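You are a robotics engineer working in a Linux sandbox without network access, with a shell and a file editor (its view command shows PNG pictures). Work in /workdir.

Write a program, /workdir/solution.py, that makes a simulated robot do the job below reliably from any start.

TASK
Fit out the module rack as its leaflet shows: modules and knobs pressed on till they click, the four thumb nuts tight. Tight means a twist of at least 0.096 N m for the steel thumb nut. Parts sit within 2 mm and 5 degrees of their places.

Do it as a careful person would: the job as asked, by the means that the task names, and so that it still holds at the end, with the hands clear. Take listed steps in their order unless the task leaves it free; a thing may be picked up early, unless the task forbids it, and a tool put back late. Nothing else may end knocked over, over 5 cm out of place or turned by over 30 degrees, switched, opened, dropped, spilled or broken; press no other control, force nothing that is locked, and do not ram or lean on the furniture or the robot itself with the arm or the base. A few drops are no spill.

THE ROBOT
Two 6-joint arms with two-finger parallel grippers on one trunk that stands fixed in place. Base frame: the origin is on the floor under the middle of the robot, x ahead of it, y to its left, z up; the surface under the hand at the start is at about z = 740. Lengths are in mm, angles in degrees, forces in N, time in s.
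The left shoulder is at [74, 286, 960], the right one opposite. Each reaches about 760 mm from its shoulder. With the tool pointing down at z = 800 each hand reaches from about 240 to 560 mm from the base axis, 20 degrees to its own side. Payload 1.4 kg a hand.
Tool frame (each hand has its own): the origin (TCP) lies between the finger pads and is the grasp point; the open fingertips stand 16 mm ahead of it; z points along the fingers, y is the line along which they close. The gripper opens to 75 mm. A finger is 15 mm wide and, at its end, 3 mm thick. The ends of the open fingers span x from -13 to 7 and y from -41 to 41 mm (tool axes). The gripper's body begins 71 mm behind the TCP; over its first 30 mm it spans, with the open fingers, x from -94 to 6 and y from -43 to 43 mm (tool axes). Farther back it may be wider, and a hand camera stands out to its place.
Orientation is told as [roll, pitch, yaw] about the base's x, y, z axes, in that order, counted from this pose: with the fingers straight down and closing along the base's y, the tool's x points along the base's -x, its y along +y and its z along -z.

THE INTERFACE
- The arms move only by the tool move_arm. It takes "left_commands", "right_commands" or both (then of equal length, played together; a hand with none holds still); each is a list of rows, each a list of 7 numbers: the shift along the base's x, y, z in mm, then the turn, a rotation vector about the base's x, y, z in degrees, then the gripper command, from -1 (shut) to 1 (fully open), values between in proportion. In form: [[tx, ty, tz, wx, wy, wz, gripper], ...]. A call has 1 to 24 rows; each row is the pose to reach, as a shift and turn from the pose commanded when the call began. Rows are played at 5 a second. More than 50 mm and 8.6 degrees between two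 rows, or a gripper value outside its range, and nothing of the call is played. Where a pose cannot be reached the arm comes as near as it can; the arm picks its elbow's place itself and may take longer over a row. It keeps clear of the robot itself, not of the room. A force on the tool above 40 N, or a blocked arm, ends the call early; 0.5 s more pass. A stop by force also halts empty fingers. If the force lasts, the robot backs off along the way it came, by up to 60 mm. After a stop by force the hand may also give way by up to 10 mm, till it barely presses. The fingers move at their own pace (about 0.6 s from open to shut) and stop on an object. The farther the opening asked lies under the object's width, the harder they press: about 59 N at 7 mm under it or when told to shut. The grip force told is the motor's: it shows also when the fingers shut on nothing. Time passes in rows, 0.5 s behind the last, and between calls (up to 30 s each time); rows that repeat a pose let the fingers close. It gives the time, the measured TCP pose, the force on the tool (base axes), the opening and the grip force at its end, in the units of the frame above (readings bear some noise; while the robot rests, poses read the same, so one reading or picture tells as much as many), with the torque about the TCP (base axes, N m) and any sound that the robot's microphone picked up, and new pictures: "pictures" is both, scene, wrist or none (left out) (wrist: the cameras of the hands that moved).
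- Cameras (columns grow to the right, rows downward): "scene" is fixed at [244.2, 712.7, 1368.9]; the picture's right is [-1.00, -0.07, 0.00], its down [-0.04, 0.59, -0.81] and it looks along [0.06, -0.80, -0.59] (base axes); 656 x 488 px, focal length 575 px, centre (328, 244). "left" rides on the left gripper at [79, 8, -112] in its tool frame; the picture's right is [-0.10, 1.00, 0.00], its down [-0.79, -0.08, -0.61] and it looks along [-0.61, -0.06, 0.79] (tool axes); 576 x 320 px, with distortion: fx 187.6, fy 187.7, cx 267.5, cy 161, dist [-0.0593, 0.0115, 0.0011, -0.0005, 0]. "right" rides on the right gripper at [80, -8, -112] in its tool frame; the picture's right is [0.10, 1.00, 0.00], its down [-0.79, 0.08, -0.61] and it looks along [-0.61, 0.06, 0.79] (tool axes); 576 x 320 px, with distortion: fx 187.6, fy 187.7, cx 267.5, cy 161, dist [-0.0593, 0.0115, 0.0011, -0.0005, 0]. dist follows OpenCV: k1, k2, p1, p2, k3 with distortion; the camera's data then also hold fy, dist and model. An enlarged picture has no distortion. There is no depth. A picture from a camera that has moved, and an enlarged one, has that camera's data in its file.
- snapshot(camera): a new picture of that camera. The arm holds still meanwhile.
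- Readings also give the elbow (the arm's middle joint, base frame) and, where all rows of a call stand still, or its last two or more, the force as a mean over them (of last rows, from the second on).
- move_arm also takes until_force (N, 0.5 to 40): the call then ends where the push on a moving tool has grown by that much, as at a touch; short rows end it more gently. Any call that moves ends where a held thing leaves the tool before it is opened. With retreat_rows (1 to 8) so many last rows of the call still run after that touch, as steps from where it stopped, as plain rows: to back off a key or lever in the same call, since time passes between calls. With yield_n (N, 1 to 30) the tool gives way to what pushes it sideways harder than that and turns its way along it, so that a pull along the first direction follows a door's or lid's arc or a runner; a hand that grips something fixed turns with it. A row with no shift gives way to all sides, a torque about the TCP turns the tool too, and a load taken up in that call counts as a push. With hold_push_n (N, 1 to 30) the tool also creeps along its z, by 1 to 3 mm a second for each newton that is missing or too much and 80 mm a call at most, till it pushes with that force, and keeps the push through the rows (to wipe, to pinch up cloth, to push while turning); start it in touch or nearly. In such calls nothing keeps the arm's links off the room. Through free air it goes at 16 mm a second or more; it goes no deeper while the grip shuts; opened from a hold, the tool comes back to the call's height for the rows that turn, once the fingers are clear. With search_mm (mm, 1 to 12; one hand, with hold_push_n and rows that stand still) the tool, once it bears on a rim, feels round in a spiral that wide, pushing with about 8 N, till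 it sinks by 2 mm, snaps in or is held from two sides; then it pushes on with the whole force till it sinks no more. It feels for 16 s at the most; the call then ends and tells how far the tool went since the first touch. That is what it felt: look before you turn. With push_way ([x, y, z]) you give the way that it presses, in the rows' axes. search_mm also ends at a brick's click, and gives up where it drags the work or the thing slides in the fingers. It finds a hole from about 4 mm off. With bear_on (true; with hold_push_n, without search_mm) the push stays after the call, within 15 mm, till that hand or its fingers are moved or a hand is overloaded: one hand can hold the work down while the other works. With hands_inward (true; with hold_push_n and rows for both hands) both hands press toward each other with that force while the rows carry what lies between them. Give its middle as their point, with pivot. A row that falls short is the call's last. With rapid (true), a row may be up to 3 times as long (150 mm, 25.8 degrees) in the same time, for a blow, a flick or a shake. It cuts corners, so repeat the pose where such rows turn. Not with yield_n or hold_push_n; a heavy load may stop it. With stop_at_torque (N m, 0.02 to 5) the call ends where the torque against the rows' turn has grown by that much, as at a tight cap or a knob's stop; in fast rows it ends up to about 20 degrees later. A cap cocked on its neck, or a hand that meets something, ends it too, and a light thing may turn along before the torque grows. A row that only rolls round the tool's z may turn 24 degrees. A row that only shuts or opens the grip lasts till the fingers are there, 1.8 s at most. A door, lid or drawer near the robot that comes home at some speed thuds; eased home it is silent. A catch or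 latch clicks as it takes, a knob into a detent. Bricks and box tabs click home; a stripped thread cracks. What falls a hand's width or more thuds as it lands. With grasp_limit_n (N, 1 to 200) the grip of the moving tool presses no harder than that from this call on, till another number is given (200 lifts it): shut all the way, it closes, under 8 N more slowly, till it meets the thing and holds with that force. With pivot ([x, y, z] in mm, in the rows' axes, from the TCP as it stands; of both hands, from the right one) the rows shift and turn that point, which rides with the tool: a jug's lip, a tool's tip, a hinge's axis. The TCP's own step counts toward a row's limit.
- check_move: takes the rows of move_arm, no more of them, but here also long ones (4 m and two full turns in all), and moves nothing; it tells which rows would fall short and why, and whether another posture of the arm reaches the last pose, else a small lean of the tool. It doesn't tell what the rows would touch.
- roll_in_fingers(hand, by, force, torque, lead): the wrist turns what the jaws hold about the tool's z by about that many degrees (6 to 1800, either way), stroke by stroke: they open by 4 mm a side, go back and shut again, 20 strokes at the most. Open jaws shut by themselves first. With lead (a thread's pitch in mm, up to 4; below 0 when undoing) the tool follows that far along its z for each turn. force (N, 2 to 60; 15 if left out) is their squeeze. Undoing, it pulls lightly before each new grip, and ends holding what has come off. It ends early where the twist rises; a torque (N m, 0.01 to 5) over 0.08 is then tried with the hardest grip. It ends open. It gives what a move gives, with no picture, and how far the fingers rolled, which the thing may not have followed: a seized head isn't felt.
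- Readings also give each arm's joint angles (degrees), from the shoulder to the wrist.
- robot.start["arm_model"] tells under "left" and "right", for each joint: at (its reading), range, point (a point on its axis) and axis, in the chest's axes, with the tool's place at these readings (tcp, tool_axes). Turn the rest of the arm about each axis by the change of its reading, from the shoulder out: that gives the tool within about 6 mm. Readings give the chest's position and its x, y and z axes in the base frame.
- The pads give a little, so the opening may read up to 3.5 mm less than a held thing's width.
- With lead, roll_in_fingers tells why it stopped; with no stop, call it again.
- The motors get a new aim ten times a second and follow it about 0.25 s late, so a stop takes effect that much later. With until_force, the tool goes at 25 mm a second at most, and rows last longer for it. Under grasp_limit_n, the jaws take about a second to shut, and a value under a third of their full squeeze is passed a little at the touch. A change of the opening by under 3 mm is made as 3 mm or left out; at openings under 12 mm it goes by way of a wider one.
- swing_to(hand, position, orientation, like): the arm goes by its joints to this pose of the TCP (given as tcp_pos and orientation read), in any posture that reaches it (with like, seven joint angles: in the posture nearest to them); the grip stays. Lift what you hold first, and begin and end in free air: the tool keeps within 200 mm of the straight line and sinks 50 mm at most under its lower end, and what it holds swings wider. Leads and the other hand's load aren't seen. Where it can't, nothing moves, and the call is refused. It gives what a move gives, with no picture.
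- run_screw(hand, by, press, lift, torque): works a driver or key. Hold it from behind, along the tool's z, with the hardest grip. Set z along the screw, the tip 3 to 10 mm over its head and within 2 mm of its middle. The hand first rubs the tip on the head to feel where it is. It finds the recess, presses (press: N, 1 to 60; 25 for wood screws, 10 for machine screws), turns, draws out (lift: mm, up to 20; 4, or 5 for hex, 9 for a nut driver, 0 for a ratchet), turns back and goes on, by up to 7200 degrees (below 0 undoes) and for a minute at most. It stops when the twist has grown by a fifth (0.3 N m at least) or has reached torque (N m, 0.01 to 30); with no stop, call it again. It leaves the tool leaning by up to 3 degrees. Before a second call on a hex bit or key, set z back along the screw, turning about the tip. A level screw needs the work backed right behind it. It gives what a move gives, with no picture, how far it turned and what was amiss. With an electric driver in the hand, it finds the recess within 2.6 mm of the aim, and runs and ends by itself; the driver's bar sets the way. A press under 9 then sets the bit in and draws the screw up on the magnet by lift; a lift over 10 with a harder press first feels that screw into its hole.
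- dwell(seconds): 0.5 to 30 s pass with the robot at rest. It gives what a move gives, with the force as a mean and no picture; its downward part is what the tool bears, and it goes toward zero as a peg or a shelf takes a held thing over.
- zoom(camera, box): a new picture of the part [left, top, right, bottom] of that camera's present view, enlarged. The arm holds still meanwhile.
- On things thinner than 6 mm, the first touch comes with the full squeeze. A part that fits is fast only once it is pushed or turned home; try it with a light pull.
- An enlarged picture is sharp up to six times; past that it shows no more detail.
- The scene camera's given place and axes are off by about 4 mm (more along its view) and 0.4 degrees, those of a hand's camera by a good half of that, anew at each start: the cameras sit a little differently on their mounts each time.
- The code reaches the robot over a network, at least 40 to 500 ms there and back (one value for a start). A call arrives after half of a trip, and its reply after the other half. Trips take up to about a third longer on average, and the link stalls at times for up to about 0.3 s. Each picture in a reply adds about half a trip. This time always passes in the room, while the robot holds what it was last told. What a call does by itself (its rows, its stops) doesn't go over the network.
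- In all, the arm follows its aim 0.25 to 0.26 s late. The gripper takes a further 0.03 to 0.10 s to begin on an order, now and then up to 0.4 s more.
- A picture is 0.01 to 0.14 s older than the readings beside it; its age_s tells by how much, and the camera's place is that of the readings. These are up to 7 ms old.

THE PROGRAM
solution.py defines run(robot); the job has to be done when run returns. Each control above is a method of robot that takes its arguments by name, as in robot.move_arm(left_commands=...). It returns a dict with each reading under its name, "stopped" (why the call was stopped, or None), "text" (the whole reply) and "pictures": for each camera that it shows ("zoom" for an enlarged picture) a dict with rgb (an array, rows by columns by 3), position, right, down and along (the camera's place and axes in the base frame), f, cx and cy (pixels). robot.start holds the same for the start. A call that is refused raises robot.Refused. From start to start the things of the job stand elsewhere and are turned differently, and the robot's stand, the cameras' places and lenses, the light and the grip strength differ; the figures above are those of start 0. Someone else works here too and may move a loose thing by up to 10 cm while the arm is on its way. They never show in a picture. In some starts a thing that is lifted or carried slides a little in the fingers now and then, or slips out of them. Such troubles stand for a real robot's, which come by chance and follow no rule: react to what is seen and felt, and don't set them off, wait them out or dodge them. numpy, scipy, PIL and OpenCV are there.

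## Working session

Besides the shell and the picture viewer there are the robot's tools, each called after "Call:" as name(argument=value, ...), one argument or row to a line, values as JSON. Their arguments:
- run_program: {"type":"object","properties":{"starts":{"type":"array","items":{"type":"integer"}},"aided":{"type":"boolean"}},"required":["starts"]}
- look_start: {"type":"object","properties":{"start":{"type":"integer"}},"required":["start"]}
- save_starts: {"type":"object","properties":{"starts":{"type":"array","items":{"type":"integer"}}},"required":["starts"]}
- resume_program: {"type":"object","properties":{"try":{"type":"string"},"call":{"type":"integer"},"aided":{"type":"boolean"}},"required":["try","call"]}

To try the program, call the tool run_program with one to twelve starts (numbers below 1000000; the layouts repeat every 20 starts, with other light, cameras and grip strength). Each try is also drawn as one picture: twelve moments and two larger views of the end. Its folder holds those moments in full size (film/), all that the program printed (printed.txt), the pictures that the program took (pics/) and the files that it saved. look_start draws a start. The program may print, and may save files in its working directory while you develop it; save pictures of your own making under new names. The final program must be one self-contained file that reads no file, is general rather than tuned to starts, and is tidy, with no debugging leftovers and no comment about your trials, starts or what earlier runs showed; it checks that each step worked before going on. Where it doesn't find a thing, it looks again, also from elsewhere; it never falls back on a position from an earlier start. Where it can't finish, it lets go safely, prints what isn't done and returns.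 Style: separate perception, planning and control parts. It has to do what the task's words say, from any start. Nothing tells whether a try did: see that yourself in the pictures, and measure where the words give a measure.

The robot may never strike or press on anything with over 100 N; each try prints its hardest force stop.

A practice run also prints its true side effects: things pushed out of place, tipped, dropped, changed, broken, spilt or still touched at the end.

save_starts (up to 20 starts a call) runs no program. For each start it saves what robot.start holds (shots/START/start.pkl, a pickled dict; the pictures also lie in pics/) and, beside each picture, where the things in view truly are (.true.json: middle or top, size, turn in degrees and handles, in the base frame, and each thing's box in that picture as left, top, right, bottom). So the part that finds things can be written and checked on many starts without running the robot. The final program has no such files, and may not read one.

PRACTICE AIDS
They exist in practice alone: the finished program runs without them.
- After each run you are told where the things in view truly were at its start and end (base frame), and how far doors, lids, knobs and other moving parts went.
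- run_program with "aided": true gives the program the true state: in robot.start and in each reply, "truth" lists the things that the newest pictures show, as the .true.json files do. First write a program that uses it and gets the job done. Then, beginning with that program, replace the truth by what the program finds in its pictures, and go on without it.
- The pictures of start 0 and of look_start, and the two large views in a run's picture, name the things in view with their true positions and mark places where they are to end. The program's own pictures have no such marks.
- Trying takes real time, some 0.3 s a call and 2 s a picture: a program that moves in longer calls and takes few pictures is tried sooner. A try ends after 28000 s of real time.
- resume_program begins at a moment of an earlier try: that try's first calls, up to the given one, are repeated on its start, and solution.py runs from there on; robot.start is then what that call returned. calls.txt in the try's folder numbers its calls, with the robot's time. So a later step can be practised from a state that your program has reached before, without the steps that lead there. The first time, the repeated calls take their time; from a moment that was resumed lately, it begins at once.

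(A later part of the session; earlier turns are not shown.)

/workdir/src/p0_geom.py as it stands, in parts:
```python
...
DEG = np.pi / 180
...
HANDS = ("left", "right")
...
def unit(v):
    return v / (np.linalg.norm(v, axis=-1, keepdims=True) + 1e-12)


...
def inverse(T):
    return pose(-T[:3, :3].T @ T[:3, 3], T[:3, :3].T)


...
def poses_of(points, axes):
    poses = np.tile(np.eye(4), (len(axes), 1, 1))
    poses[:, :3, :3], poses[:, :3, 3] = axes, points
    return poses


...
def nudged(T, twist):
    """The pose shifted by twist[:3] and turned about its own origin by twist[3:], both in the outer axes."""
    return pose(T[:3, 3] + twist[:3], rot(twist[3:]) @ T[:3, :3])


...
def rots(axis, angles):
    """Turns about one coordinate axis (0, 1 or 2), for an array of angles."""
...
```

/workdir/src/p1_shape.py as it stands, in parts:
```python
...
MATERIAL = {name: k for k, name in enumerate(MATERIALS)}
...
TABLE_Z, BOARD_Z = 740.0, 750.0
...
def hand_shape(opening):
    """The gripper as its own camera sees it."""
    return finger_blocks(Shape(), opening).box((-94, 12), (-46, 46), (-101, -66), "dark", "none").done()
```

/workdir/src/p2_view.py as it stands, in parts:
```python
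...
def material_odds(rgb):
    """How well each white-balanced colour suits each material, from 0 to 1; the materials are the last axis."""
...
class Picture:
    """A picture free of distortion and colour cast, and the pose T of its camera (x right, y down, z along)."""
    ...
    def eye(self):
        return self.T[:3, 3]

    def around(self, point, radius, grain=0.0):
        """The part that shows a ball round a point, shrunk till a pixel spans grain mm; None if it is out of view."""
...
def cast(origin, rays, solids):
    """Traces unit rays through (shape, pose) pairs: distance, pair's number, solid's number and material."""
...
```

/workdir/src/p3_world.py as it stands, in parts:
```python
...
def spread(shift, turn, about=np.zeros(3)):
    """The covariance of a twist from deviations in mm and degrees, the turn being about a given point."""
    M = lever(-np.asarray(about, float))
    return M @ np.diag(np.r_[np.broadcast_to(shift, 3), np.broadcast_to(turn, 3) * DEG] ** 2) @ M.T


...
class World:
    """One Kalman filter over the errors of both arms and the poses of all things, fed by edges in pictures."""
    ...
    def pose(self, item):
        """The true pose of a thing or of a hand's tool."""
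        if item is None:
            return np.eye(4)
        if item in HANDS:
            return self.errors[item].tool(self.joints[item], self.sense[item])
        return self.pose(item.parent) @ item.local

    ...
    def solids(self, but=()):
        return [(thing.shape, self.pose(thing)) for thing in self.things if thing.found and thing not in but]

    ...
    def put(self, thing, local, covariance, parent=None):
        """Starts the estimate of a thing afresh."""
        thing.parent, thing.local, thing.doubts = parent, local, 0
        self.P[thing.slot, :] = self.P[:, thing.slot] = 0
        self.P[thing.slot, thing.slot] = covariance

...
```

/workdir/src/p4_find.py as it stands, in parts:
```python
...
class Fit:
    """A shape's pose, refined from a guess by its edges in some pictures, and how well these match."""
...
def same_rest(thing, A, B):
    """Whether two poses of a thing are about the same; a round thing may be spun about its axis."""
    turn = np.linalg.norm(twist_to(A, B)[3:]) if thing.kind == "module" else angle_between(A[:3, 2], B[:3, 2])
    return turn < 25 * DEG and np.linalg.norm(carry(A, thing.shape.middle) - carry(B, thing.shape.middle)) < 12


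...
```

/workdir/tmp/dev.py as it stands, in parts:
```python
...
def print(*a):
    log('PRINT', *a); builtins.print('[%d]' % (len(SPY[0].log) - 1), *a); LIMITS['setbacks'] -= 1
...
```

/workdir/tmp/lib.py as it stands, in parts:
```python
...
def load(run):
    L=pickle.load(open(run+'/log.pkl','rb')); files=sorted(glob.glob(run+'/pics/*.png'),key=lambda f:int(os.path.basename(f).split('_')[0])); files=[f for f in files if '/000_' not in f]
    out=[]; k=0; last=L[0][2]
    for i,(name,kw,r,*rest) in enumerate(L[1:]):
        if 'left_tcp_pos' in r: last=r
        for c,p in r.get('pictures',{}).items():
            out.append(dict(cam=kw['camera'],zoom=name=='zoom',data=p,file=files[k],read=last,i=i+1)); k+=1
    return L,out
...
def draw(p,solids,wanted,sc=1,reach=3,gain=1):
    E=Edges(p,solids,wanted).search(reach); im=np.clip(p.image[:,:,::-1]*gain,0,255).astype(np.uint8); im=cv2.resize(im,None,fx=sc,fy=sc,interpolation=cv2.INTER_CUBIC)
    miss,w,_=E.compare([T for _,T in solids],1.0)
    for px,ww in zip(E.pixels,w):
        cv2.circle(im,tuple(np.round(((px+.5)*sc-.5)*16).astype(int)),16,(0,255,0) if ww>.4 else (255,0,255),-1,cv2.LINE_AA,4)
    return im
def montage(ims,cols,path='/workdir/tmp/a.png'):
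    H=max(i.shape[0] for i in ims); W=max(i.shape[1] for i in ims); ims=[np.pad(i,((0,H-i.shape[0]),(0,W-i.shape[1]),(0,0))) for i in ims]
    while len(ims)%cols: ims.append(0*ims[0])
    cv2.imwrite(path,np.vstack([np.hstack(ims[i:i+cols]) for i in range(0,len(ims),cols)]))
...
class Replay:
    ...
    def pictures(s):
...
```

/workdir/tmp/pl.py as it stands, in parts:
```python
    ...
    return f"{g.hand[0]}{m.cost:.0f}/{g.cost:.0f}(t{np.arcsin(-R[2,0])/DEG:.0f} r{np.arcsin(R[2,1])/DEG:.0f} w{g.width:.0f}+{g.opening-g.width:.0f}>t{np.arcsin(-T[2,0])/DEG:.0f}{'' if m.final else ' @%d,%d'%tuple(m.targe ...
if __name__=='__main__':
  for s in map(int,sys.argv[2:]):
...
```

```bash
cd /workdir && for s in 201 205 209 216; do echo == $s; grep "DROPPED\|REFOUND\|FLAT\|leaning\|PRINT\|SNATCH\|PLAN\|examined.*module" runs/030_start$s/trace.txt | awk '/DROPPED/{p=1} p' | cut -c1-135; done
```

```text
== 201
[76] DROPPED red module [ -54.5 -128.1  122.4]
[78]     leaning [np.float64(0.42), np.float64(0.41), np.float64(0.44), np.float64(0.42), np.float64(0.41)] [   9. -172.   44.] [-0.3  
[80]  examined yellow module [  10.  -170.4   36.4] a0 0.79
[91]     leaning [np.float64(0.27), np.float64(0.31), np.float64(0.28), np.float64(0.25), np.float64(0.23)] [ -50. -134.   31.] [-0.1 -
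[93]     leaning [np.float64(0.22), np.float64(0.21), np.float64(0.21), np.float64(0.22), np.float64(0.23)] [ -53. -135.   23.] [-0.4 -
[93]  examined red module REFUTED [-108.5 -103.9   36.7]
[97]     leaning [np.float64(0.15), np.float64(0.18), np.float64(0.17), np.float64(0.25), np.float64(0.3)] [ -51. -134.   45.] [-0.5 -0
[103]     leaning [np.float64(0.37), np.float64(0.26), np.float64(0.28), np.float64(0.27), np.float64(0.36)] [ -59. -103.   22.] [-0.8 
[105]     leaning [np.float64(0.26), np.float64(0.26), np.float64(0.22), np.float64(0.2), np.float64(0.19)] [ -43. -128.   25.] [-0.2 -
[107]     leaning [np.float64(0.73), np.float64(0.24), np.float64(0.73), np.float64(0.23), np.float64(0.28)] [ -54. -131.   54.] [ 0. -
[107]  examined red module [ -53.9 -130.5   54. ] a2 0.88
[107] REFOUND red module [ -53.9 -130.5   54. ] [ 0. -0.  1.] 0.88
[107]  PLAN red module final cost 3.9/2.2 left w26/39 yaw0 tilt23 roll-2 -> [-0. 63. 13.] a0 yaw0 tilt22 roll0 cpu 0
[123]  PLAN red module via cost 3.8/2.2 left w26/39 yaw0 tilt23 roll-2 -> [-133.   76.   -0.] a0 yaw-71 tilt22 roll0 cpu 0
[132]  examined red module [-133.2   75.7   36.3] a0 0.92
[132] REFOUND red module [-133.2   75.7   36.3] [-0.  0.  1.] 0.92
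[132] FLAT
[134]  examined blue module [  9.8 170.   36.3] a0 0.89
[134]  PLAN blue module final cost 1.0/0.0 left w26/39 yaw0 tilt15 roll-0 -> [ 0. 21. 13.] a0 yaw0 tilt15 roll0 cpu 0
[145] DROPPED blue module [-96.3 119.5 120.7]
[147]  examined red module [-133.2   75.9   36.3] a0 0.87
[149]  examined green module [ 10.3 244.9  36.2] a0 0.90
[155]  examined blue module [-72.7 197.4  19.5] a88 0.90
[155] REFOUND blue module [-72.7 197.4  19.5] [-0. -1.  0.] 0.90
[155] FLAT
[155]  PLAN yellow module final cost 2.0/0.7 right w26/39 yaw0 tilt15 roll0 -> [  0. -21.  13.] a0 yaw0 tilt15 roll0 cpu 0
[168] DROPPED yellow module [-123.2  -39.2  124.9]
[170]  examined red module [-133.3   75.5   36.2] a0 0.87
[174]     leaning [np.float64(0.29), np.float64(0.2), np.float64(0.3), np.float64(0.25), np.float64(0.27)] [-80.  -8.  43.] [-0.7 -0.2 
[178]     leaning [np.float64(0.34), np.float64(0.72), np.float64(0.26), np.float64(0.24), np.float64(0.72)] [-123.  -37.   57.] [0.1 0
[178]  examined yellow module [-123.   -37.    56.8] a4 0.87
[183] REFOUND yellow module [-122.4  -36.6   56.3] [0.1 0.  1. ] 0.87
[183]  PLAN yellow module final cost 1.7/0.1 left w26/39 yaw-2 tilt19 roll2 -> [  0. -21.  13.] a0 yaw0 tilt15 roll0 cpu 0
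[193]  PLAN yellow module via cost 2.6/0.1 left w26/39 yaw-2 tilt19 roll2 -> [-152.  -38.   -0.] a0 yaw-64 tilt15 roll0 cpu 0
[203]     leaning [np.float64(0.49), np.float64(0.47), np.float64(0.57), np.float64(0.33), np.float64(0.37)] [-149.  -39.   42.] [-0.  
[205]  examined yellow module [-150.2  -39.7   38.2] a0 0.78
[205] REFOUND yellow module [-150.2  -39.7   38.2] [0. 0. 1.] 0.78
[205] FLAT
[205]  PLAN green module final cost 3.3/0.2 left w26/39 yaw0 tilt23 roll0 -> [  0. -63.  13.] a0 yaw0 tilt22 roll0 cpu 0
[216] DROPPED green module [-77.3  -4.2 122.5]
[218]  examined red module [-133.7   76.    36.2] a0 0.85
[222]     leaning [np.float64(0.41), np.float64(0.38), np.float64(0.4), np.float64(0.46), np.float64(0.46)] [-104.   -5.   75.] [ 0.2 -
[224]     leaning [np.float64(0.67), np.float64(0.39), np.float64(0.37), np.float64(0.33), np.float64(0.52)] [-92. -19.  91.] [0.4 0.6 
[224]  examined green module [-91.6 -18.6  90.8] a45 0.82
[226]     leaning [np.float64(0.34), np.float64(0.35), np.float64(0.32), np.float64(0.33), np.float64(0.32)] [-133.  -77.   43.] [ 0.5 
[228]     leaning [np.float64(0.27), np.float64(0.28), np.float64(0.27), np.float64(0.28), np.float64(0.22)] [-137.  -78.   53.] [ 0.6 
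[228]  examined yellow module REFUTED [-148.9  -43.    38.5]
[232]     leaning [np.float64(0.25), np.float64(0.26), np.float64(0.26), np.float64(0.26), np.float64(0.25)] [-137.   -0.   35.] [-0.7 
[236]     leaning [np.float64(0.21), np.float64(0.2), np.float64(0.21), np.float64(0.22), np.float64(0.21)] [-125.    5.   40.] [-0.6 -
[245] REFOUND green module [-92.7 -18.3  91.5] [0.3 0.6 0.7] 0.82
[245]  PLAN none green module cpu 0.03
[245]  PLAN none green module cpu 0.03
[245]  PLAN none green module cpu 0.03
[245]  PLAN none green module cpu 0.03
[245]  PLAN none green module cpu 0.03
[245]  PLAN none green module cpu 0.03
[245]  SNATCH green module left cost 1.16 w42/60 yaw-5 tilt26 roll11
[255]  PLAN none green module cpu 0.15
[255]  PLAN green module via cost 4.4/1.2 left w42/60 yaw-5 tilt26 roll11 -> [ -50. -236.    4.] a0 yaw33 tilt14 roll-32 cpu 0
[269]  examined green module [ -50.1 -236.4   36.2] a0 0.92
[269] REFOUND green module [ -50.1 -236.4   36.2] [-0.  0.  1.] 0.92
[269] FLAT
[271] PRINT Not done: module (red), module (blue), module (yellow), module (green), nut (red), nut (blue), nut (yellow), nut (green), l
== 205
[77] DROPPED red module [-90.6  52.8 131.8]
[81]     leaning [np.float64(0.17), np.float64(0.16), np.float64(0.2), np.float64(0.32), np.float64(0.29)] [-16. 147.  12.] [-0.1 -0.8 
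[83]     leaning [np.float64(0.17), np.float64(0.35), np.float64(0.37), np.float64(0.32), np.float64(0.17)] [-37. 152.  24.] [ 0.  -0.1
[86]     leaning [np.float64(0.29), np.float64(0.31), np.float64(0.32), np.float64(0.29), np.float64(0.3)] [-34. 166.  20.] [-0.   0.4 
[88]     leaning [np.float64(0.24), np.float64(0.25), np.float64(0.25), np.float64(0.25), np.float64(0.29)] [-29. 167.  26.] [-0.1 -0.5
[88]  examined blue module REFUTED [  9.9 169.7  36.7]
[92]     leaning [np.float64(0.25), np.float64(0.3), np.float64(0.32), np.float64(0.3), np.float64(0.37)] [-142.   71.   48.] [ 0.5 -0.
[98]  examined red module [-147.5   88.5   19.9] a88 0.87
[105] REFOUND red module [-147.4   89.6   20.7] [ 0. -1.  0.] 0.87
[105] FLAT
[109]  examined blue module [-36.8 153.2  36.5] a0 0.95
[109]  PLAN blue module final cost 2.0/0.2 left w26/39 yaw1 tilt22 roll-0 -> [-0. 21. 13.] a0 yaw2 tilt23 roll0 cpu 0
[121] DROPPED blue module [ 12.5  35.8 123.2]
[123]  examined red module [-147.6   89.    19.9] a88 0.91
[127]     leaning [np.float64(0.35), np.float64(0.31), np.float64(0.36), np.float64(0.36), np.float64(0.26)] [52.  0. 38.] [-0.2  0.6  
[131]     leaning [np.float64(0.54), np.float64(0.47), np.float64(0.62), np.float64(0.54), np.float64(0.62)] [28. 54. 58.] [-0.3 -0.4  
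[133]     leaning [np.float64(0.24), np.float64(0.38), np.float64(0.35), np.float64(0.26), np.float64(0.26)] [-34.  20.  80.] [0.7 0.7 
[135]     leaning [np.float64(0.13), np.float64(0.19), np.float64(0.18), np.float64(0.24), np.float64(0.15)] [43. 16. 52.] [0.2 1.  0.2
[135]  examined blue module REFUTED [28.4 54.1 57.6]
[139]     leaning [np.float64(0.39), np.float64(0.47), np.float64(0.38), np.float64(0.36), np.float64(0.39)] [ -8. -90.  27.] [-0.5  0.
[141]     leaning [np.float64(0.44), np.float64(0.39), np.float64(0.4), np.float64(0.46), np.float64(0.4)] [ 18. -83.  29.] [ 0.1 -0.8 
[145]     leaning [np.float64(0.28), np.float64(0.34), np.float64(0.33), np.float64(0.31), np.float64(0.32)] [ -1. -64.  47.] [0.1 0.7 
[147]     leaning [np.float64(0.24), np.float64(0.22), np.float64(0.23), np.float64(0.21), np.float64(0.14)] [ 37. -94.  27.] [ 0.1  0.
[147]  examined blue module REFUTED [ -7.8 -90.3  26.7]
[149]     leaning [np.float64(0.3), np.float64(0.37), np.float64(0.23), np.float64(0.32), np.float64(0.28)] [27. 34. 47.] [0.5 0.6 0.7]
[157]     leaning [np.float64(0.38), np.float64(0.31), np.float64(0.37), np.float64(0.36), np.float64(0.4)] [37.  2. 47.] [ 0.7  0.7 -0
[164]     leaning [np.float64(0.43), np.float64(0.34), np.float64(0.45), np.float64(0.58), np.float64(0.4)] [ -4. -40.  66.] [ 0.  -0.8
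[166]     leaning [np.float64(0.57), np.float64(0.43), np.float64(0.54), np.float64(0.29), np.float64(0.33)] [ 19. -57.  59.] [-0.4  0.
[168]     leaning [np.float64(0.29), np.float64(0.36), np.float64(0.27), np.float64(0.39), np.float64(0.29)] [ -2. -49.  64.] [-0.4  0.
[173]     leaning [np.float64(0.29), np.float64(0.33), np.float64(0.29), np.float64(0.27), np.float64(0.28)] [  3. -53.  60.] [-0.4  0.
[173]  examined blue module REFUTED [ -3.7 -40.5  66.5]
[177]     leaning [np.float64(0.42), np.float64(0.46), np.float64(0.38), np.float64(0.45), np.float64(0.41)] [39. 51. 55.] [ 0.1  0.8 -
[182]     leaning [np.float64(0.33), np.float64(0.28), np.float64(0.29), np.float64(0.15), np.float64(0.18)] [33. 45. 66.] [-0.8  0.5 -
[185]     leaning [np.float64(0.15), np.float64(0.18), np.float64(0.26), np.float64(0.2), np.float64(0.22)] [ 0. 76. 44.] [-0.2 -0.9  0
[185]  examined blue module REFUTED [39.3 50.5 55.5]
[187]     leaning [np.float64(0.35), np.float64(0.38), np.float64(0.35), np.float64(0.42), np.float64(0.33)] [32. 38. 55.] [0.2 0.6 0.7
[189]     leaning [np.float64(0.36), np.float64(0.23), np.float64(0.2), np.float64(0.24), np.float64(0.25)] [31. 17. 52.] [0.2 0.9 0.3]
[192]     leaning [np.float64(0.22), np.float64(0.22), np.float64(0.22), np.float64(0.21), np.float64(0.15)] [14. 22. 43.] [-0.4 -0.8  
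[192]  examined blue module REFUTED [32.1 38.4 55.1]
[194]     leaning [np.float64(0.4), np.float64(0.43), np.float64(0.42), np.float64(0.41), np.float64(0.4)] [ -7. -50.  54.] [-0.3  0.7 
[197]     leaning [np.float64(0.3), np.float64(0.32), np.float64(0.32), np.float64(0.3), np.float64(0.31)] [ -3. -68.  52.] [-0.3 -0.3 
[199]     leaning [np.float64(0.25), np.float64(0.24), np.float64(0.25), np.float64(0.26), np.float64(0.27)] [  1. -67.  52.] [-0.3 -0.
[199]  examined blue module REFUTED [ -6.6 -49.6  54. ]
[199] PRINT Setback the blue module is not to be seen
[203]     leaning [np.float64(0.49), np.float64(0.35), np.float64(0.5), np.float64(0.46), np.float64(0.44)] [23. 26. 82.] [-0.1 -0.9 -0
[205]     leaning [np.float64(0.48), np.float64(0.62), np.float64(0.48), np.float64(0.62), np.float64(0.62)] [21. 31. 92.] [0.2 0.6 0.8
[205]  examined blue module [21.1 31.3 92.3] a38 0.77
[205] REFOUND blue module [21.1 31.3 92.3] [0.2 0.6 0.8] 0.77
[205]  PLAN none blue module cpu 0.02
[205]  PLAN none blue module cpu 0.02
[205]  PLAN none blue module cpu 0.02
[205]  PLAN none blue module cpu 0.03
[205]  PLAN none blue module cpu 0.02
[205]  SNATCH blue module right cost 1.00 w42/60 yaw51 tilt54 roll-1
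[220] PRINT Setback the right arm stopped: stopped in row 4 (right hand): the held thing left the tool; the commanded pose is now the m
[224]  examined red module [-147.8   88.8   20. ] a88 0.79
[228]     leaning [np.float64(0.37), np.float64(0.39), np.float64(0.42), np.float64(0.62), np.float64(0.37)] [26. 35. 96.] [ 0.   0.5 -
[230]     leaning [np.float64(0.52), np.float64(0.52), np.float64(0.57), np.float64(0.57), np.float64(0.52)] [ 25.  30. 100.] [-0.1 -0.
[235]     leaning [np.float64(0.51), np.float64(0.51), np.float64(0.51), np.float64(0.51), np.float64(0.3)] [21. 34. 95.] [-0.2 -0.5  0
[235]  examined blue module [20.8 33.8 94.7] a31 0.66
[235] REFOUND blue module [20.8 33.8 94.7] [-0.2 -0.5  0.9] 0.66
[235]  PLAN none blue module cpu 0.03
[235]  PLAN none blue module cpu 0.03
[235]  PLAN none blue module cpu 0.03
[235]  PLAN none blue module cpu 0.03
[235]  SNATCH blue module left cost 1.05 w46/68 yaw-143 tilt-42 roll16
[245] PRINT Setback the fingers did not close on the blue module as planned
[249]     leaning [np.float64(0.36), np.float64(0.33), np.float64(0.4), np.float64(0.42), np.float64(0.42)] [26.  9. 93.] [ 0.5 -0.5  0
[251]     leaning [np.float64(0.23), np.float64(0.25), np.float64(0.24), np.float64(0.26), np.float64(0.24)] [ 12.  19. 105.] [-0.4  0.
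[253]     leaning [np.float64(0.24), np.float64(0.21), np.float64(0.22), np.float64(0.28), np.float64(0.22)] [  4.  29. 112.] [ 0.3 -0.
[253]  examined blue module REFUTED [21.1 33.7 94. ]
[257]     leaning [np.float64(0.8), np.float64(0.8), np.float64(0.8), np.float64(0.8), np.float64(0.8)] [36. 12. 82.] [0.1 1.  0.1] cpu
[259]     leaning [np.float64(0.76), np.float64(0.76), np.float64(0.76), np.float64(0.76), np.float64(0.76)] [36. 11. 81.] [0.1 1.  0.1
[259]  examined blue module [35.8 11.  81.3] a87 0.91
[259] REFOUND blue module [35.8 11.  81.3] [0.1 1.  0.1] 0.91
[259]  PLAN blue module via cost 24.4/4.1 left w53/66 yaw19 tilt41 roll-3 -> [ 90. 280.  18.] a88 yaw-52 tilt37 roll-2 cpu 0
[259]  PLAN blue module via cost 23.9/4.1 left w53/66 yaw19 tilt41 roll-3 -> [ 81. 218.  18.] a88 yaw-69 tilt37 roll-2 cpu 1
[280]  examined blue module [ 47.9 206.9  19.2] a88 0.85
[280] REFOUND blue module [ 47.9 206.9  19.2] [0. 1. 0.] 0.85
[280] FLAT
[284]  examined yellow module [  10.2 -170.4   36.4] a0 0.89
[284]  PLAN yellow module final cost 4.1/0.4 right w26/39 yaw2 tilt30 roll-0 -> [  0. -21.  13.] a0 yaw2 tilt30 roll0 cpu 0
[296] DROPPED yellow module [-112.4 -257.7  126.5]
[303]  examined yellow module [-112.1 -207.5   20.7] a88 0.87
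[303] REFOUND yellow module [-112.1 -207.5   20.7] [-0. -1.  0.] 0.87
[303] FLAT
[309]  examined green module [-92.7 256.1  19.8] a88 0.81
[309]  PLAN green module via cost 22.1/2.0 left w8/21 yaw-80 tilt2 roll0 -> [-128.  292.   18.] a88 yaw-118 tilt2 roll-0 cpu 1
[321] DROPPED green module [-51.8 108.2 106. ]
[325]  examined red module [-147.5   88.2   19.1] a89 0.82
[327]  examined blue module [ 48.3 206.9  19.3] a88 0.82
[334]  examined green module [-40.3 213.7  19.9] a88 0.91
[336] REFOUND green module [-39.9 213.6  19.6] [-0.  1.  0.] 0.91
[336] FLAT
[337] PRINT Not done: module (red), module (blue), module (yellow), module (green), nut (red), nut (blue), nut (yellow), nut (green), l
== 209
[81] DROPPED red module [-137.5  100.6  123.7]
[85]  examined blue module [ 10.1 170.   36.3] a0 0.87
[91]  examined red module [-145.3  163.3   26.1] a90 0.77
[102] REFOUND red module [-144.9  164.2   28.6] [-0.1 -1.  -0. ] 0.77
[102]  PLAN red module via cost 22.2/3.7 left w53/66 yaw-14 tilt1 roll-0 -> [-181.  104.   18.] a88 yaw-8 tilt7 roll2 cpu 1
[102]  PLAN red module via cost 22.3/3.7 left w53/66 yaw-14 tilt1 roll-0 -> [-148.  100.   18.] a88 yaw21 tilt7 roll2 cpu 1
[122]  examined red module [-163.5  132.8   19.5] a88 0.86
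[122] REFOUND red module [-163.5  132.8   19.5] [ 0. -1.  0.] 0.86
[122] FLAT
[122]  PLAN blue module final cost 2.0/0.2 left w26/39 yaw-1 tilt23 roll0 -> [ 0. 21. 13.] a0 yaw-1 tilt22 roll-0 cpu 0
[135] DROPPED blue module [ 13.  109.6 130.5]
[137]  examined red module [-163.3  132.6   19.1] a89 0.80
[144]  examined green module [ 34.4 271.   19.3] a88 0.80
[148]  examined blue module [  9.9 154.9  19.5] a88 0.87
[148] REFOUND blue module [  9.9 154.9  19.5] [ 0. -1.  0.] 0.87
[148] FLAT
[148]  PLAN yellow module final cost 4.7/1.1 right w26/39 yaw-1 tilt30 roll0 -> [ -0. -21.  13.] a0 yaw-1 tilt30 roll0 cpu 0
[163] DROPPED yellow module [-120.1 -114.9  124.7]
[167]     leaning [np.float64(0.33), np.float64(0.33), np.float64(0.33), np.float64(0.33), np.float64(0.33)] [-131. -140.   32.] [ 0.1 
[169]  examined yellow module [-120.  -158.    27.8] a85 0.88
[169] REFOUND yellow module [-120.  -158.    27.8] [0.1 1.  0.1] 0.88
[169]  PLAN yellow module via cost 24.7/3.1 right w53/66 yaw19 tilt8 roll-5 -> [  11. -262.   18.] a88 yaw-109 tilt-0 roll-2 cpu 1
[169]  PLAN yellow module via cost 23.6/3.1 right w53/66 yaw19 tilt8 roll-5 -> [  20. -208.   18.] a88 yaw-94 tilt-0 roll-2 cpu 1
[188]  examined yellow module [ -15.3 -205.8   19.4] a88 0.89
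[188] REFOUND yellow module [ -15.3 -205.8   19.4] [-0.  1.  0.] 0.89
[188] FLAT
[188]  PLAN green module via cost 24.6/3.7 left w53/66 yaw91 tilt7 roll-2 -> [-113.  290.   18.] a88 yaw-11 tilt7 roll-2 cpu 1
[201] DROPPED green module [ 34.3 271.3  99.3]
[204]  examined blue module [  9.4 155.   20. ] a88 0.92
[212]  examined green module [ 35.9 271.1  19.4] a88 0.77
[212] REFOUND green module [ 35.9 271.1  19.4] [ 0. -1.  0.] 0.77
[212] FLAT
[213] PRINT Not done: module (red), module (blue), module (yellow), module (green), nut (red), nut (blue), nut (yellow), nut (green), l
== 216
[91] DROPPED red module [   6.8 -285.1   99.9]
[93]  examined yellow module [  10.  -169.9   36.2] a0 0.91
[97]  examined red module [   6.8 -284.1   19.6] a89 0.88
[97] REFOUND red module [   6.8 -284.1   19.6] [ 0. -1.  0.] 0.88
[97] FLAT
[103]  examined blue module [ 45.1 170.9  19.8] a88 0.85
[103]  PLAN blue module via cost 21.5/2.2 left w8/21 yaw86 tilt2 roll0 -> [-164.  317.   18.] a88 yaw-75 tilt2 roll-0 cpu 1
[116] DROPPED blue module [-30.8 104.6 112.9]
[120]  examined green module [ -5.3 249.5  19.1] a88 0.84
[124]     leaning [np.float64(0.2), np.float64(0.17), np.float64(0.23), np.float64(0.2), np.float64(0.22)] [  1. 141.  50.] [-0.5 -0.1 
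[128]     leaning [np.float64(0.74), np.float64(0.75), np.float64(0.74), np.float64(0.74), np.float64(0.74)] [-38. 128.  35.] [-0.2  0.
[130]     leaning [np.float64(0.35), np.float64(0.37), np.float64(0.37), np.float64(0.35), np.float64(0.38)] [-18. 147.  35.] [-0.3  0.
[132]     leaning [np.float64(0.22), np.float64(0.26), np.float64(0.22), np.float64(0.23), np.float64(0.2)] [-14. 152.  27.] [-0.2  0.5
[132]  examined blue module REFUTED [-38.1 128.1  35.5]
[142]     leaning [np.float64(0.76), np.float64(0.77), np.float64(0.76), np.float64(0.77), np.float64(0.76)] [-39. 128.  35.] [ 0.2  0.
[144]     leaning [np.float64(0.47), np.float64(0.5), np.float64(0.44), np.float64(0.5), np.float64(0.23)] [-39. 119.  39.] [-0.3 -0.9 
[146]     leaning [np.float64(0.34), np.float64(0.35), np.float64(0.35), np.float64(0.34), np.float64(0.35)] [-40. 117.  39.] [-0.2 -0.
[148]     leaning [np.float64(0.33), np.float64(0.34), np.float64(0.32), np.float64(0.33), np.float64(0.34)] [-40. 119.  41.] [-0.2 -0.
[148]  examined blue module REFUTED [-38.7 127.9  35.3]
[150]     leaning [np.float64(0.78), np.float64(0.78), np.float64(0.78), np.float64(0.78), np.float64(0.78)] [-39. 128.  36.] [ 0.2 -0.
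[152]     leaning [np.float64(0.45), np.float64(0.46), np.float64(0.76), np.float64(0.76), np.float64(0.76)] [-39. 128.  35.] [ 0.2  0.
[152]  examined blue module [-38.9 128.1  35.5] a167 0.91
[152] REFOUND blue module [-38.9 128.1  35.5] [ 0.2  0.  -1. ] 0.91
[152]  PLAN none blue module cpu 0.03
[152]  PLAN none blue module cpu 0.03
[152]  PLAN none blue module cpu 0.03
[152]  PLAN none blue module cpu 0.03
[152]  PLAN none blue module cpu 0.03
[152]  PLAN none blue module cpu 0.03
[152]  SNATCH blue module left cost 1.20 w37/48 yaw-1 tilt35 roll-1
[162]  PLAN none blue module cpu 0.14
[162]  PLAN blue module via cost 11.8/1.2 left w37/48 yaw-1 tilt35 roll-1 -> [-143. -216.   47.] a110 yaw-35 tilt12 roll-69 cpu 0
[174]  examined blue module [-138.2 -245.    19.7] a88 0.78
[174] REFOUND blue module [-138.2 -245.    19.7] [-0.  1.  0.] 0.78
[174] FLAT
[174]  PLAN yellow module final cost 1.0/0.0 right w26/39 yaw-0 tilt15 roll-0 -> [  0. -21.  13.] a0 yaw-0 tilt15 roll-0 cpu 0
[185] DROPPED yellow module [-134.   -12.7  125.3]
[189]     leaning [np.float64(0.26), np.float64(0.34), np.float64(0.3), np.float64(0.29), np.float64(0.25)] [-110.  -12.   35.] [ 0.5  
[193]     leaning [np.float64(0.39), np.float64(0.33), np.float64(0.4), np.float64(0.39), np.float64(0.59)] [-169.   -3.   65.] [-0.   
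[195]     leaning [np.float64(0.33), np.float64(0.21), np.float64(0.33), np.float64(0.23), np.float64(0.4)] [-133.  -22.   61.] [-0.1  
[197]     leaning [np.float64(0.18), np.float64(0.28), np.float64(0.17), np.float64(0.25), np.float64(0.19)] [-124.  -22.   63.] [-0.6 
[197]  examined yellow module REFUTED [-168.5   -3.3   64.9]
[228]     leaning [np.float64(0.62), np.float64(0.59), np.float64(0.41), np.float64(0.6), np.float64(0.59)] [-156.   -8.   56.] [ 0.   
[230]     leaning [np.float64(0.33), np.float64(0.26), np.float64(0.39), np.float64(0.39), np.float64(0.37)] [-152.   17.   28.] [-0.1 
[232]     leaning [np.float64(0.25), np.float64(0.24), np.float64(0.24), np.float64(0.25), np.float64(0.24)] [-146.   21.   24.] [-0.4 
[232]  examined yellow module REFUTED [-155.8   -8.2   56.4]
[254] PRINT Setback the yellow module is not to be seen
[258]     leaning [np.float64(0.53), np.float64(0.54), np.float64(0.54), np.float64(0.54), np.float64(0.55)] [-154.    9.   35.] [-0.  
[260]     leaning [np.float64(0.31), np.float64(0.41), np.float64(0.17), np.float64(0.28), np.float64(0.35)] [-127.  -18.   72.] [0.6 0
[262]     leaning [np.float64(0.3), np.float64(0.67), np.float64(0.23), np.float64(0.67), np.float64(0.24)] [-139.  -13.   54.] [-0.  0
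[262]  examined yellow module [-138.8  -13.4   53.7] a0 0.82
[262] REFOUND yellow module [-138.8  -13.4   53.7] [-0.  0.  1.] 0.82
[262]  PLAN yellow module final cost 1.0/0.0 right w26/39 yaw-3 tilt15 roll0 -> [  0. -21.  13.] a0 yaw-0 tilt15 roll-0 cpu 0
[271]  PLAN yellow module via cost 0.8/0.0 right w26/39 yaw-3 tilt15 roll0 -> [-124.   -2.   -0.] a0 yaw79 tilt15 roll0 cpu 0
[285]     leaning [np.float64(0.55), np.float64(0.55), np.float64(0.27), np.float64(0.24), np.float64(0.26)] [-143.    5.   33.] [0.  0
[285]  examined yellow module [-143.3    5.2   33.5] a57 0.70
[285] REFOUND yellow module [-143.3    5.2   33.5] [0.  0.8 0.5] 0.70
[285]  PLAN yellow module via cost 11.5/2.7 right w8/21 yaw162 tilt-5 roll0 -> [  39. -168.   -0.] a0 yaw-71 tilt52 roll0 cpu 0
[285]  PLAN yellow module via cost 12.2/2.7 right w8/21 yaw162 tilt-5 roll0 -> [  44. -151.   -0.] a0 yaw-67 tilt52 roll0 cpu 0
[295] PRINT Setback the fingers did not close on the yellow module as planned
[298]  examined yellow module [-125.9   -4.1   24.2] a81 0.76
[298] REFOUND yellow module [-125.9   -4.1   24.2] [ 0.  -1.   0.2] 0.76
[298]  PLAN yellow module via cost 15.7/7.5 right w8/21 yaw160 tilt-28 roll-0 -> [  -2. -156.   -0.] a0 yaw91 tilt52 roll0 cpu 0
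[298]  PLAN yellow module via cost 15.8/7.5 right w8/21 yaw160 tilt-28 roll-0 -> [  14. -163.   -0.] a0 yaw87 tilt52 roll0 cpu 0
[320]  examined yellow module [  14.2 -160.9   36.2] a0 0.84
[320] REFOUND yellow module [  14.2 -160.9   36.2] [-0.  0.  1.] 0.84
[320] FLAT
[320]  PLAN green module via cost 21.6/2.7 left w8/21 yaw-80 tilt2 roll0 -> [-11. 252.  18.] a88 yaw-127 tilt2 roll-0 cpu 1
[336] DROPPED green module [-70.9  80.3 109.5]
[340]  examined green module [-92.8 154.8  36.2] a0 0.91
[340] REFOUND green module [-92.8 154.8  36.2] [-0. -0.  1.] 0.91
[340] FLAT
[342] PRINT Not done: module (red), module (blue), module (yellow), module (green), nut (red), nut (blue), nut (yellow), nut (green), l
```

```bash
cd /workdir && cat > tmp/lb.py <<'EOF'
from lib import *
def case(f):
    d=pickle.load(open(f,'rb')); w=World({h:np.eye(4) for h in HANDS}); pool=list(w.things)
    for kind,colour,T in d['things']:
        t=next(t for t in pool if (t.kind,t.colour)==(kind,colour)); pool.remove(t); w.put(t,T,0.0)
    w.site=w.pose(w.rack); pics=[]
    for p in d['pics']:
        q=Picture.__new__(Picture); q.image=p['image'].astype(np.float32); q.f=p['f']; q.centre=p['centre']; q.T=p['T']; q.hand=(hand_shape(24.),p['hand']); pics.append(q)
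    return w,w.modules[d['colour']],d['place'],pics,d
def F(s,n): return '/workdir/runs/030_start%d/lean%04d.pkl'%(s,n)
# (start, calls, call with the true pose)
SETS=[(201,[91,93,97,103,105,107],107),(201,[174,178],178),(201,[222,224],224),(205,[127,131,133,135,139,141,145,147,149,157,164,166,168,173,177,182,185,187,189,192,194,197,199,203,205],205),
 (205,[228,230,235],228),(205,[249,251,253,257,259],257),(216,[124,128,130,132,142,144,146,148,150,152],150),(216,[189,193,195,197,228,230,232,258,260,262],262),(216,[285],285)]
CASES=[(s,n,pickle.load(open(F(s,t),'rb'))['best']) for s,ns,t in SETS for n in ns]
if __name__=='__main__':
    ims=[]
    for s,n in [(201,93),(201,107),(201,224),(205,131),(205,141),(205,166),(205,205),(205,235),(216,130),(216,197),(216,262),(216,285)]:
        w,m,place,pics,d=case(F(s,n)); T=[c[2] for c in CASES if c[:2]==(s,n)][0]
        im=draw(pics[0],[(m.shape,T),*w.solids(),pics[0].hand],[0]); cv2.putText(im,'%d %d'%(s,n),(5,20),0,.6,(255,255,255),2); ims.append(im)
    montage(ims,3)
EOF
cd tmp && python3 lb.py
```

```text
(no output)
```

View /workdir/tmp/a.png

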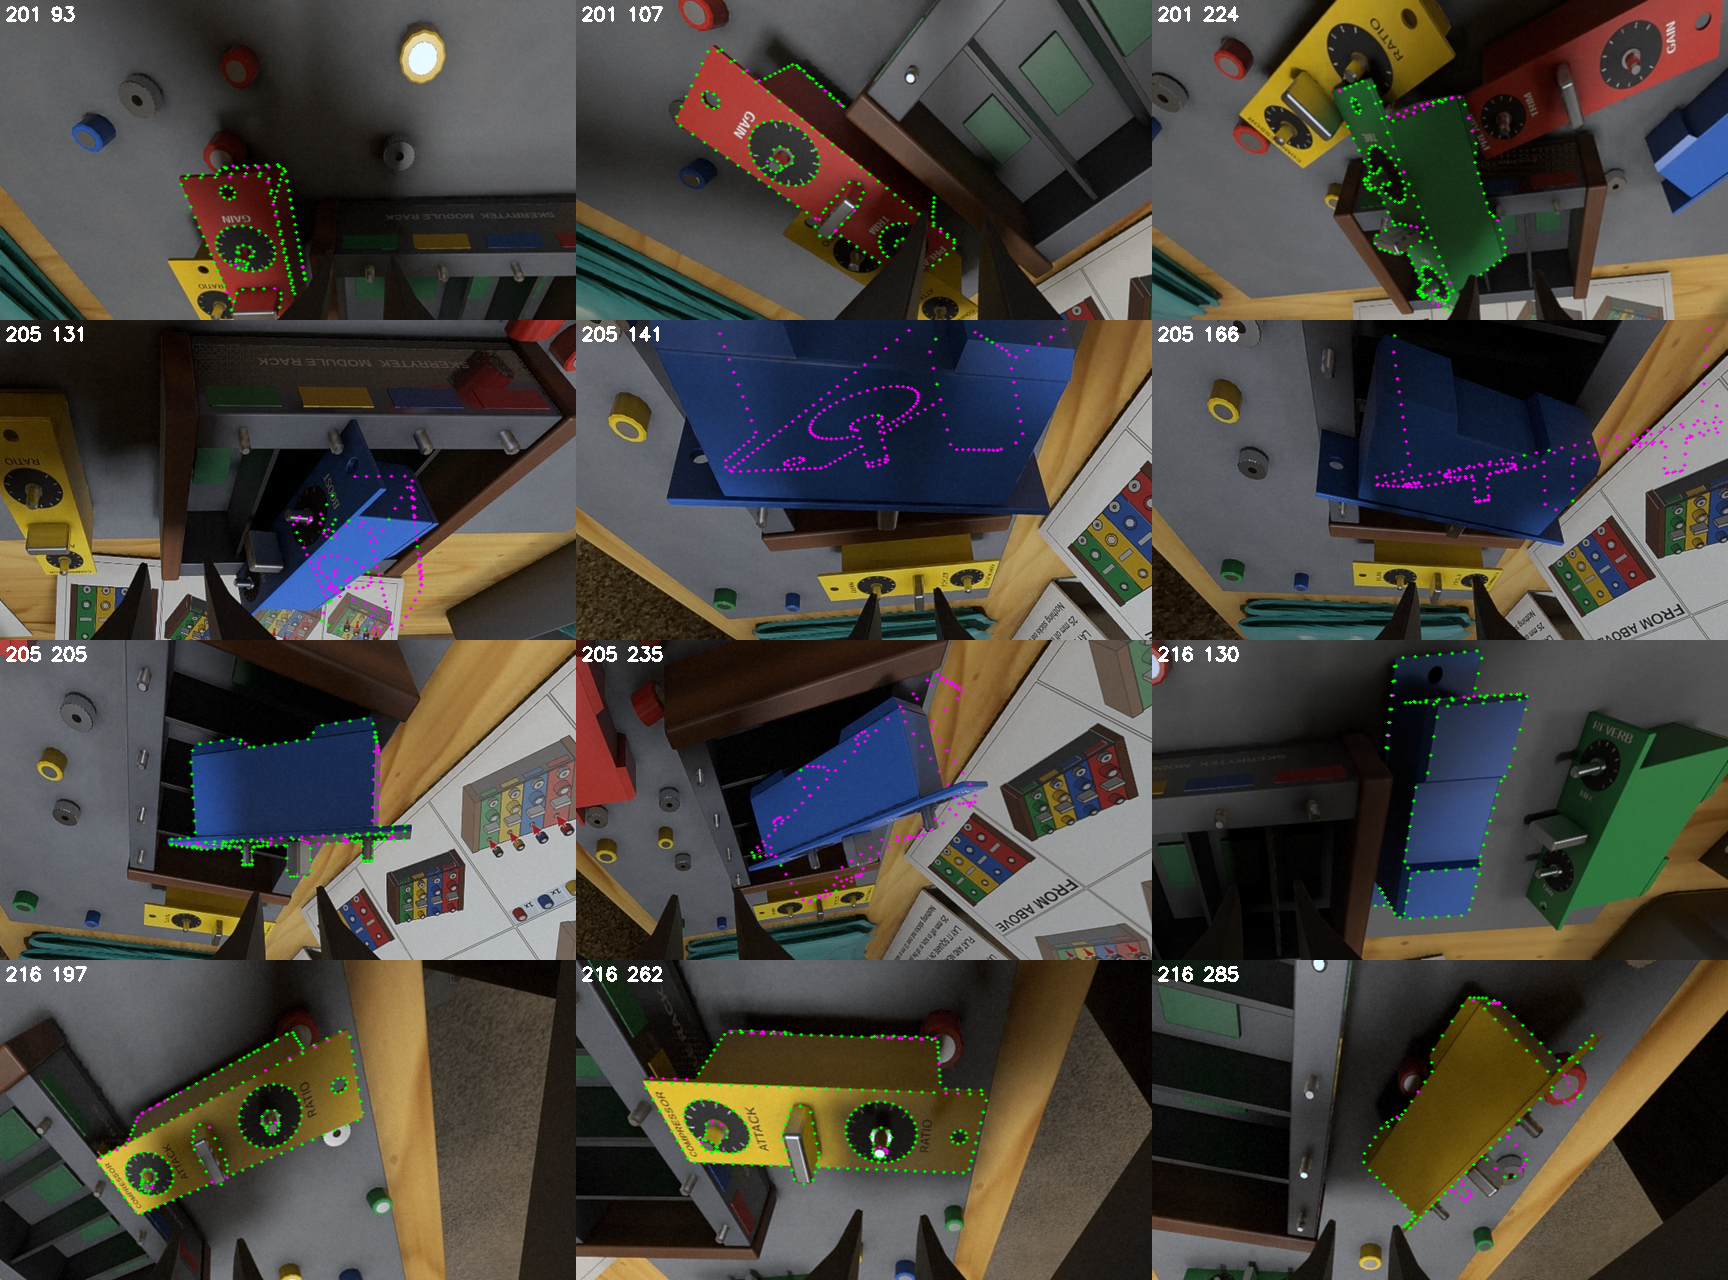

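```bash
cd /workdir/tmp && cat > lc.py <<'EOF'
from lb import *
class Cover:
    """How much of the module's colour round a place a pose of the module accounts for, in some pictures."""

    def __init__(self, module, place, others, pictures):
        self.shape, self.colour, self.views = module.shape, MATERIAL[module.colour], []
        for part in filter(None, (picture.around(place, 90, 1.5) for picture in pictures)):
            odds = cv2.blur(material_odds(part.image)[..., self.colour], (4, 4))[2::4, 2::4].ravel()
            rays = part.rays(np.stack(np.meshgrid(*(np.arange(2, n, 4) - 0.5 for n in part.size)), -1)).reshape(-1, 3)
            known, _, _, material = cast(part.eye, rays, [part.hand, *others])
            self.views.append((part.eye, rays, known, (2 * odds - 1) * (material != self.colour)))
        self.total = 50 + sum(np.maximum(gain, 0).sum() for *_, gain in self.views)

    def __call__(self, T):
        share = 0.0
        for eye, rays, known, gain in self.views:
            distance, _, _, material = cast(eye, rays, [(self.shape, T)])
            share += gain[(material == self.colour) & (distance < known + 5)].sum() / self.total
        return share

def turned(shape,T,tw): return nudged(T @ pose(shape.middle), tw) @ pose(-shape.middle)
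def search(world,module,place,others,pictures,N=600,K=12,R=8,L=12):
    rng,shape=world.rng,module.shape
    cover=Cover(module,place,others,pictures)
    eye,rays,known,gain=cover.views[0]
    ray=unit(np.maximum(gain-.3,0)@rays)
    yaw, roll = rng.uniform(-np.pi, np.pi, (2, N))
    turns = rots(2, yaw) @ rots(1, rng.normal(0, 20 * DEG, N)) @ rots(0, roll)
    mids=eye+np.outer((BOARD_Z+rng.uniform(25,100,N)-eye[2])/ray[2],ray)
    poses=poses_of(mids-turns@shape.middle,turns)
    seeds=sorted(poses,key=cover)[-K:]
    def climb(T,scales):
        best=cover(T)
        for sc in scales:
            U=turned(shape,T,sc*np.r_[rng.normal(0,5,3)+rng.normal(0,8)*ray,rng.normal(0,7*DEG,3)]); c=cover(U)
            if c>best: T,best=U,c
        return T
    seeds=sorted((climb(T,np.geomspace(1.5,.4,R*L)) for T in seeds),key=cover)
    c0=pose((0,0,29.))
    flips=[c0@pose(R=rots(2,a*np.pi)@rots(0,b*np.pi/2))@inverse(c0) for a in (0,1) for b in range(4)]
    seeds=sorted((climb(T@Fl,np.geomspace(1,.3,50)) for T in seeds[-3:] for Fl in flips),key=cover)[-8:]
    for _ in range(2):
        fits=[Fit(shape,T,spread(10,10,T[:3,:3]@shape.middle),others,pictures) for T in seeds]; seeds=[f.T for f in fits]
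    return fits,cover
if __name__=='__main__':
  part=int(sys.argv[1])
  for s,n,T in CASES[part::2]:
    w,m,place,pics,d=case(F(s,n)); t0=time.process_time(); others=w.solids([m])
    fits,cover=search(w,m,place,others,pics); b=max(fits,key=lambda f:f.score+cover(f.T))
    ref=Fit(m.shape,T,spread(5,5),others,pics)
    print(s,n,len(pics),'old %.2f/%.2f'%(d['score'],cover(d['best'])),'ref %.2f/%.2f'%(ref.score,cover(ref.T)),'new %.2f/%.2f'%(b.score,cover(b.T)),'same' if same_rest(m,b.T,ref.T) else '----','%.0fs'%(time.process_time()-t0),flush=True)
EOF
export OPENBLAS_NUM_THREADS=1; (timeout 570 python3 lc.py 0 > lc0.txt & timeout 570 python3 lc.py 1 > lc1.txt; wait); sort -n -k1,1 -k2,2 lc0.txt lc1.txt
```

```text
201 91 1 old 0.31/0.41 ref 0.72/0.41 new 0.52/0.40 ---- 1s
201 93 2 old 0.23/0.40 ref 0.76/0.69 new 0.76/0.69 same 3s
201 97 1 old 0.30/0.28 ref 0.70/0.36 new 0.27/0.39 ---- 2s
201 103 1 old 0.37/0.25 ref 0.71/0.46 new 0.49/0.42 ---- 2s
201 105 1 old 0.26/0.45 ref 0.69/0.46 new 0.43/0.44 ---- 2s
201 107 2 old 0.73/0.67 ref 0.73/0.67 new 0.73/0.67 same 4s
201 174 1 old 0.30/0.25 ref 0.73/0.55 new 0.27/0.47 ---- 2s
201 178 1 old 0.72/0.49 ref 0.72/0.49 new 0.72/0.49 same 2s
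201 222 1 old 0.46/0.31 ref 0.73/0.60 new 0.73/0.60 same 2s
201 224 1 old 0.67/0.71 ref 0.68/0.71 new 0.73/0.70 same 2s
205 127 1 old 0.36/0.14 ref 0.21/0.21 new 0.74/0.53 ---- 2s
205 131 1 old 0.62/0.40 ref 0.13/0.22 new 0.38/0.69 ---- 2s
205 133 1 old 0.38/0.38 ref 0.10/0.17 new 0.66/0.82 ---- 2s
205 135 2 old 0.24/0.29 ref 0.11/0.23 new 0.79/0.86 ---- 3s
205 139 1 old 0.47/0.18 ref 0.09/0.24 new 0.76/0.84 ---- 2s
205 141 1 old 0.46/0.14 ref 0.06/0.28 new 0.74/0.92 ---- 3s
205 145 2 old 0.34/0.28 ref 0.10/0.28 new 0.79/0.92 ---- 4s
205 147 3 old 0.24/-0.14 ref 0.11/0.25 new 0.79/0.91 ---- 5s
205 149 1 old 0.37/0.46 ref 0.10/0.10 new 0.66/0.78 ---- 2s
205 157 1 old 0.40/0.58 ref 0.18/0.15 new 0.40/0.70 ---- 2s
205 164 1 old 0.58/0.44 ref 0.10/0.20 new 0.72/0.83 ---- 2s
205 166 1 old 0.57/0.30 ref 0.06/0.26 new 0.73/0.83 ---- 2s
205 168 2 old 0.39/0.31 ref 0.10/0.19 new 0.76/0.87 ---- 4s
205 173 3 old 0.33/0.21 ref 0.10/0.18 new 0.76/0.88 ---- 6s
205 177 1 old 0.46/0.41 ref 0.10/0.14 new 0.77/0.72 ---- 3s
205 182 1 old 0.33/0.30 ref 0.15/0.15 new 0.77/0.54 ---- 1s
205 185 2 old 0.26/-0.15 ref 0.11/0.15 new 0.38/0.79 ---- 3s
205 187 1 old 0.42/0.43 ref 0.14/0.17 new 0.71/0.76 ---- 2s
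205 189 1 old 0.36/0.48 ref 0.08/0.19 new 0.76/0.86 ---- 2s
205 192 2 old 0.22/0.28 ref 0.09/0.18 new 0.77/0.88 ---- 3s
205 194 1 old 0.43/0.39 ref 0.11/0.22 new 0.79/0.84 ---- 3s
205 197 1 old 0.32/-0.07 ref 0.13/0.23 new 0.70/0.68 ---- 2s
205 199 2 old 0.27/0.02 ref 0.11/0.33 new 0.75/0.88 ---- 4s
205 203 1 old 0.50/0.77 ref 0.73/0.83 new 0.61/0.83 ---- 2s
205 205 1 old 0.62/0.73 ref 0.62/0.73 new 0.62/0.73 same 2s
205 228 1 old 0.62/0.43 ref 0.62/0.43 new 0.79/0.52 ---- 2s
205 230 1 old 0.57/0.54 ref 0.52/0.50 new 0.45/0.53 ---- 2s
205 235 2 old 0.51/0.65 ref 0.29/0.39 new 0.75/0.74 ---- 3s
205 249 1 old 0.42/0.57 ref 0.75/0.76 new 0.75/0.76 same 2s
205 251 2 old 0.26/0.61 ref 0.76/0.82 new 0.76/0.82 same 3s
205 253 3 old 0.28/0.48 ref 0.78/0.86 new 0.78/0.86 same 5s
205 257 1 old 0.80/0.79 ref 0.80/0.79 new 0.80/0.79 same 2s
205 259 1 old 0.76/0.77 ref 0.76/0.77 new 0.76/0.77 same 2s
216 124 1 old 0.23/0.27 ref 0.64/0.52 new 0.27/0.58 ---- 2s
216 128 1 old 0.75/0.69 ref 0.74/0.69 new 0.74/0.69 same 2s
216 130 1 old 0.38/0.53 ref 0.69/0.75 new 0.63/0.75 ---- 2s
216 132 2 old 0.26/0.20 ref 0.75/0.87 new 0.75/0.87 same 4s
216 142 1 old 0.77/0.78 ref 0.77/0.78 new 0.77/0.78 same 2s
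216 144 1 old 0.50/0.59 ref 0.69/0.68 new 0.69/0.68 same 2s
216 146 2 old 0.35/0.73 ref 0.74/0.85 new 0.75/0.85 ---- 3s
216 148 3 old 0.34/0.76 ref 0.75/0.90 new 0.75/0.90 same 5s
216 150 1 old 0.78/0.73 ref 0.78/0.73 new 0.79/0.73 ---- 2s
216 152 1 old 0.76/0.79 ref 0.76/0.79 new 0.77/0.79 ---- 2s
216 189 1 old 0.34/0.12 ref 0.66/0.40 new 0.45/0.46 ---- 2s
216 193 1 old 0.59/0.40 ref 0.72/0.54 new 0.41/0.45 ---- 2s
216 195 1 old 0.40/-0.12 ref 0.59/0.22 new 0.59/0.21 same 1s
216 197 2 old 0.28/-0.28 ref 0.71/0.45 new 0.71/0.45 same 3s
216 228 1 old 0.62/0.32 ref 0.66/0.53 new 0.51/0.44 ---- 2s
216 230 1 old 0.39/0.41 ref 0.71/0.56 new 0.44/0.46 ---- 2s
216 232 2 old 0.25/0.01 ref 0.73/0.54 new 0.73/0.54 same 3s
216 258 1 old 0.55/0.43 ref 0.71/0.38 new 0.71/0.38 same 2s
216 260 1 old 0.41/-0.15 ref 0.66/0.26 new 0.38/0.35 ---- 2s
216 262 2 old 0.67/0.39 ref 0.67/0.39 new 0.29/0.34 ---- 3s
216 285 1 old 0.55/0.60 ref 0.56/0.60 new 0.74/0.60 ---- 2s
```

```bash
cd /workdir/tmp && cat > ld.py <<'EOF'
from lc import *
ims=[]
for s,n in [(201,91),(201,97),(201,103),(201,174),(216,124),(216,189),(216,193),(216,228),(216,260)]:
    w,m,place,pics,d=case(F(s,n)); p=pics[0]; part=p.around(place,90,1.5)
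    o=material_odds(part.image)[...,MATERIAL[m.colour]]
    a=np.clip(part.image[:,:,::-1]*1.3,0,255).astype(np.uint8); b=np.dstack([o*255]*3).astype(np.uint8)
    im=cv2.resize(np.hstack([a,b]),None,fx=1.7,fy=1.7); cv2.putText(im,'%d %d'%(s,n),(5,20),0,.6,(0,255,255),2); ims.append(im)
montage(ims,3)
EOF
python3 ld.py
```

```text
(no output)
```

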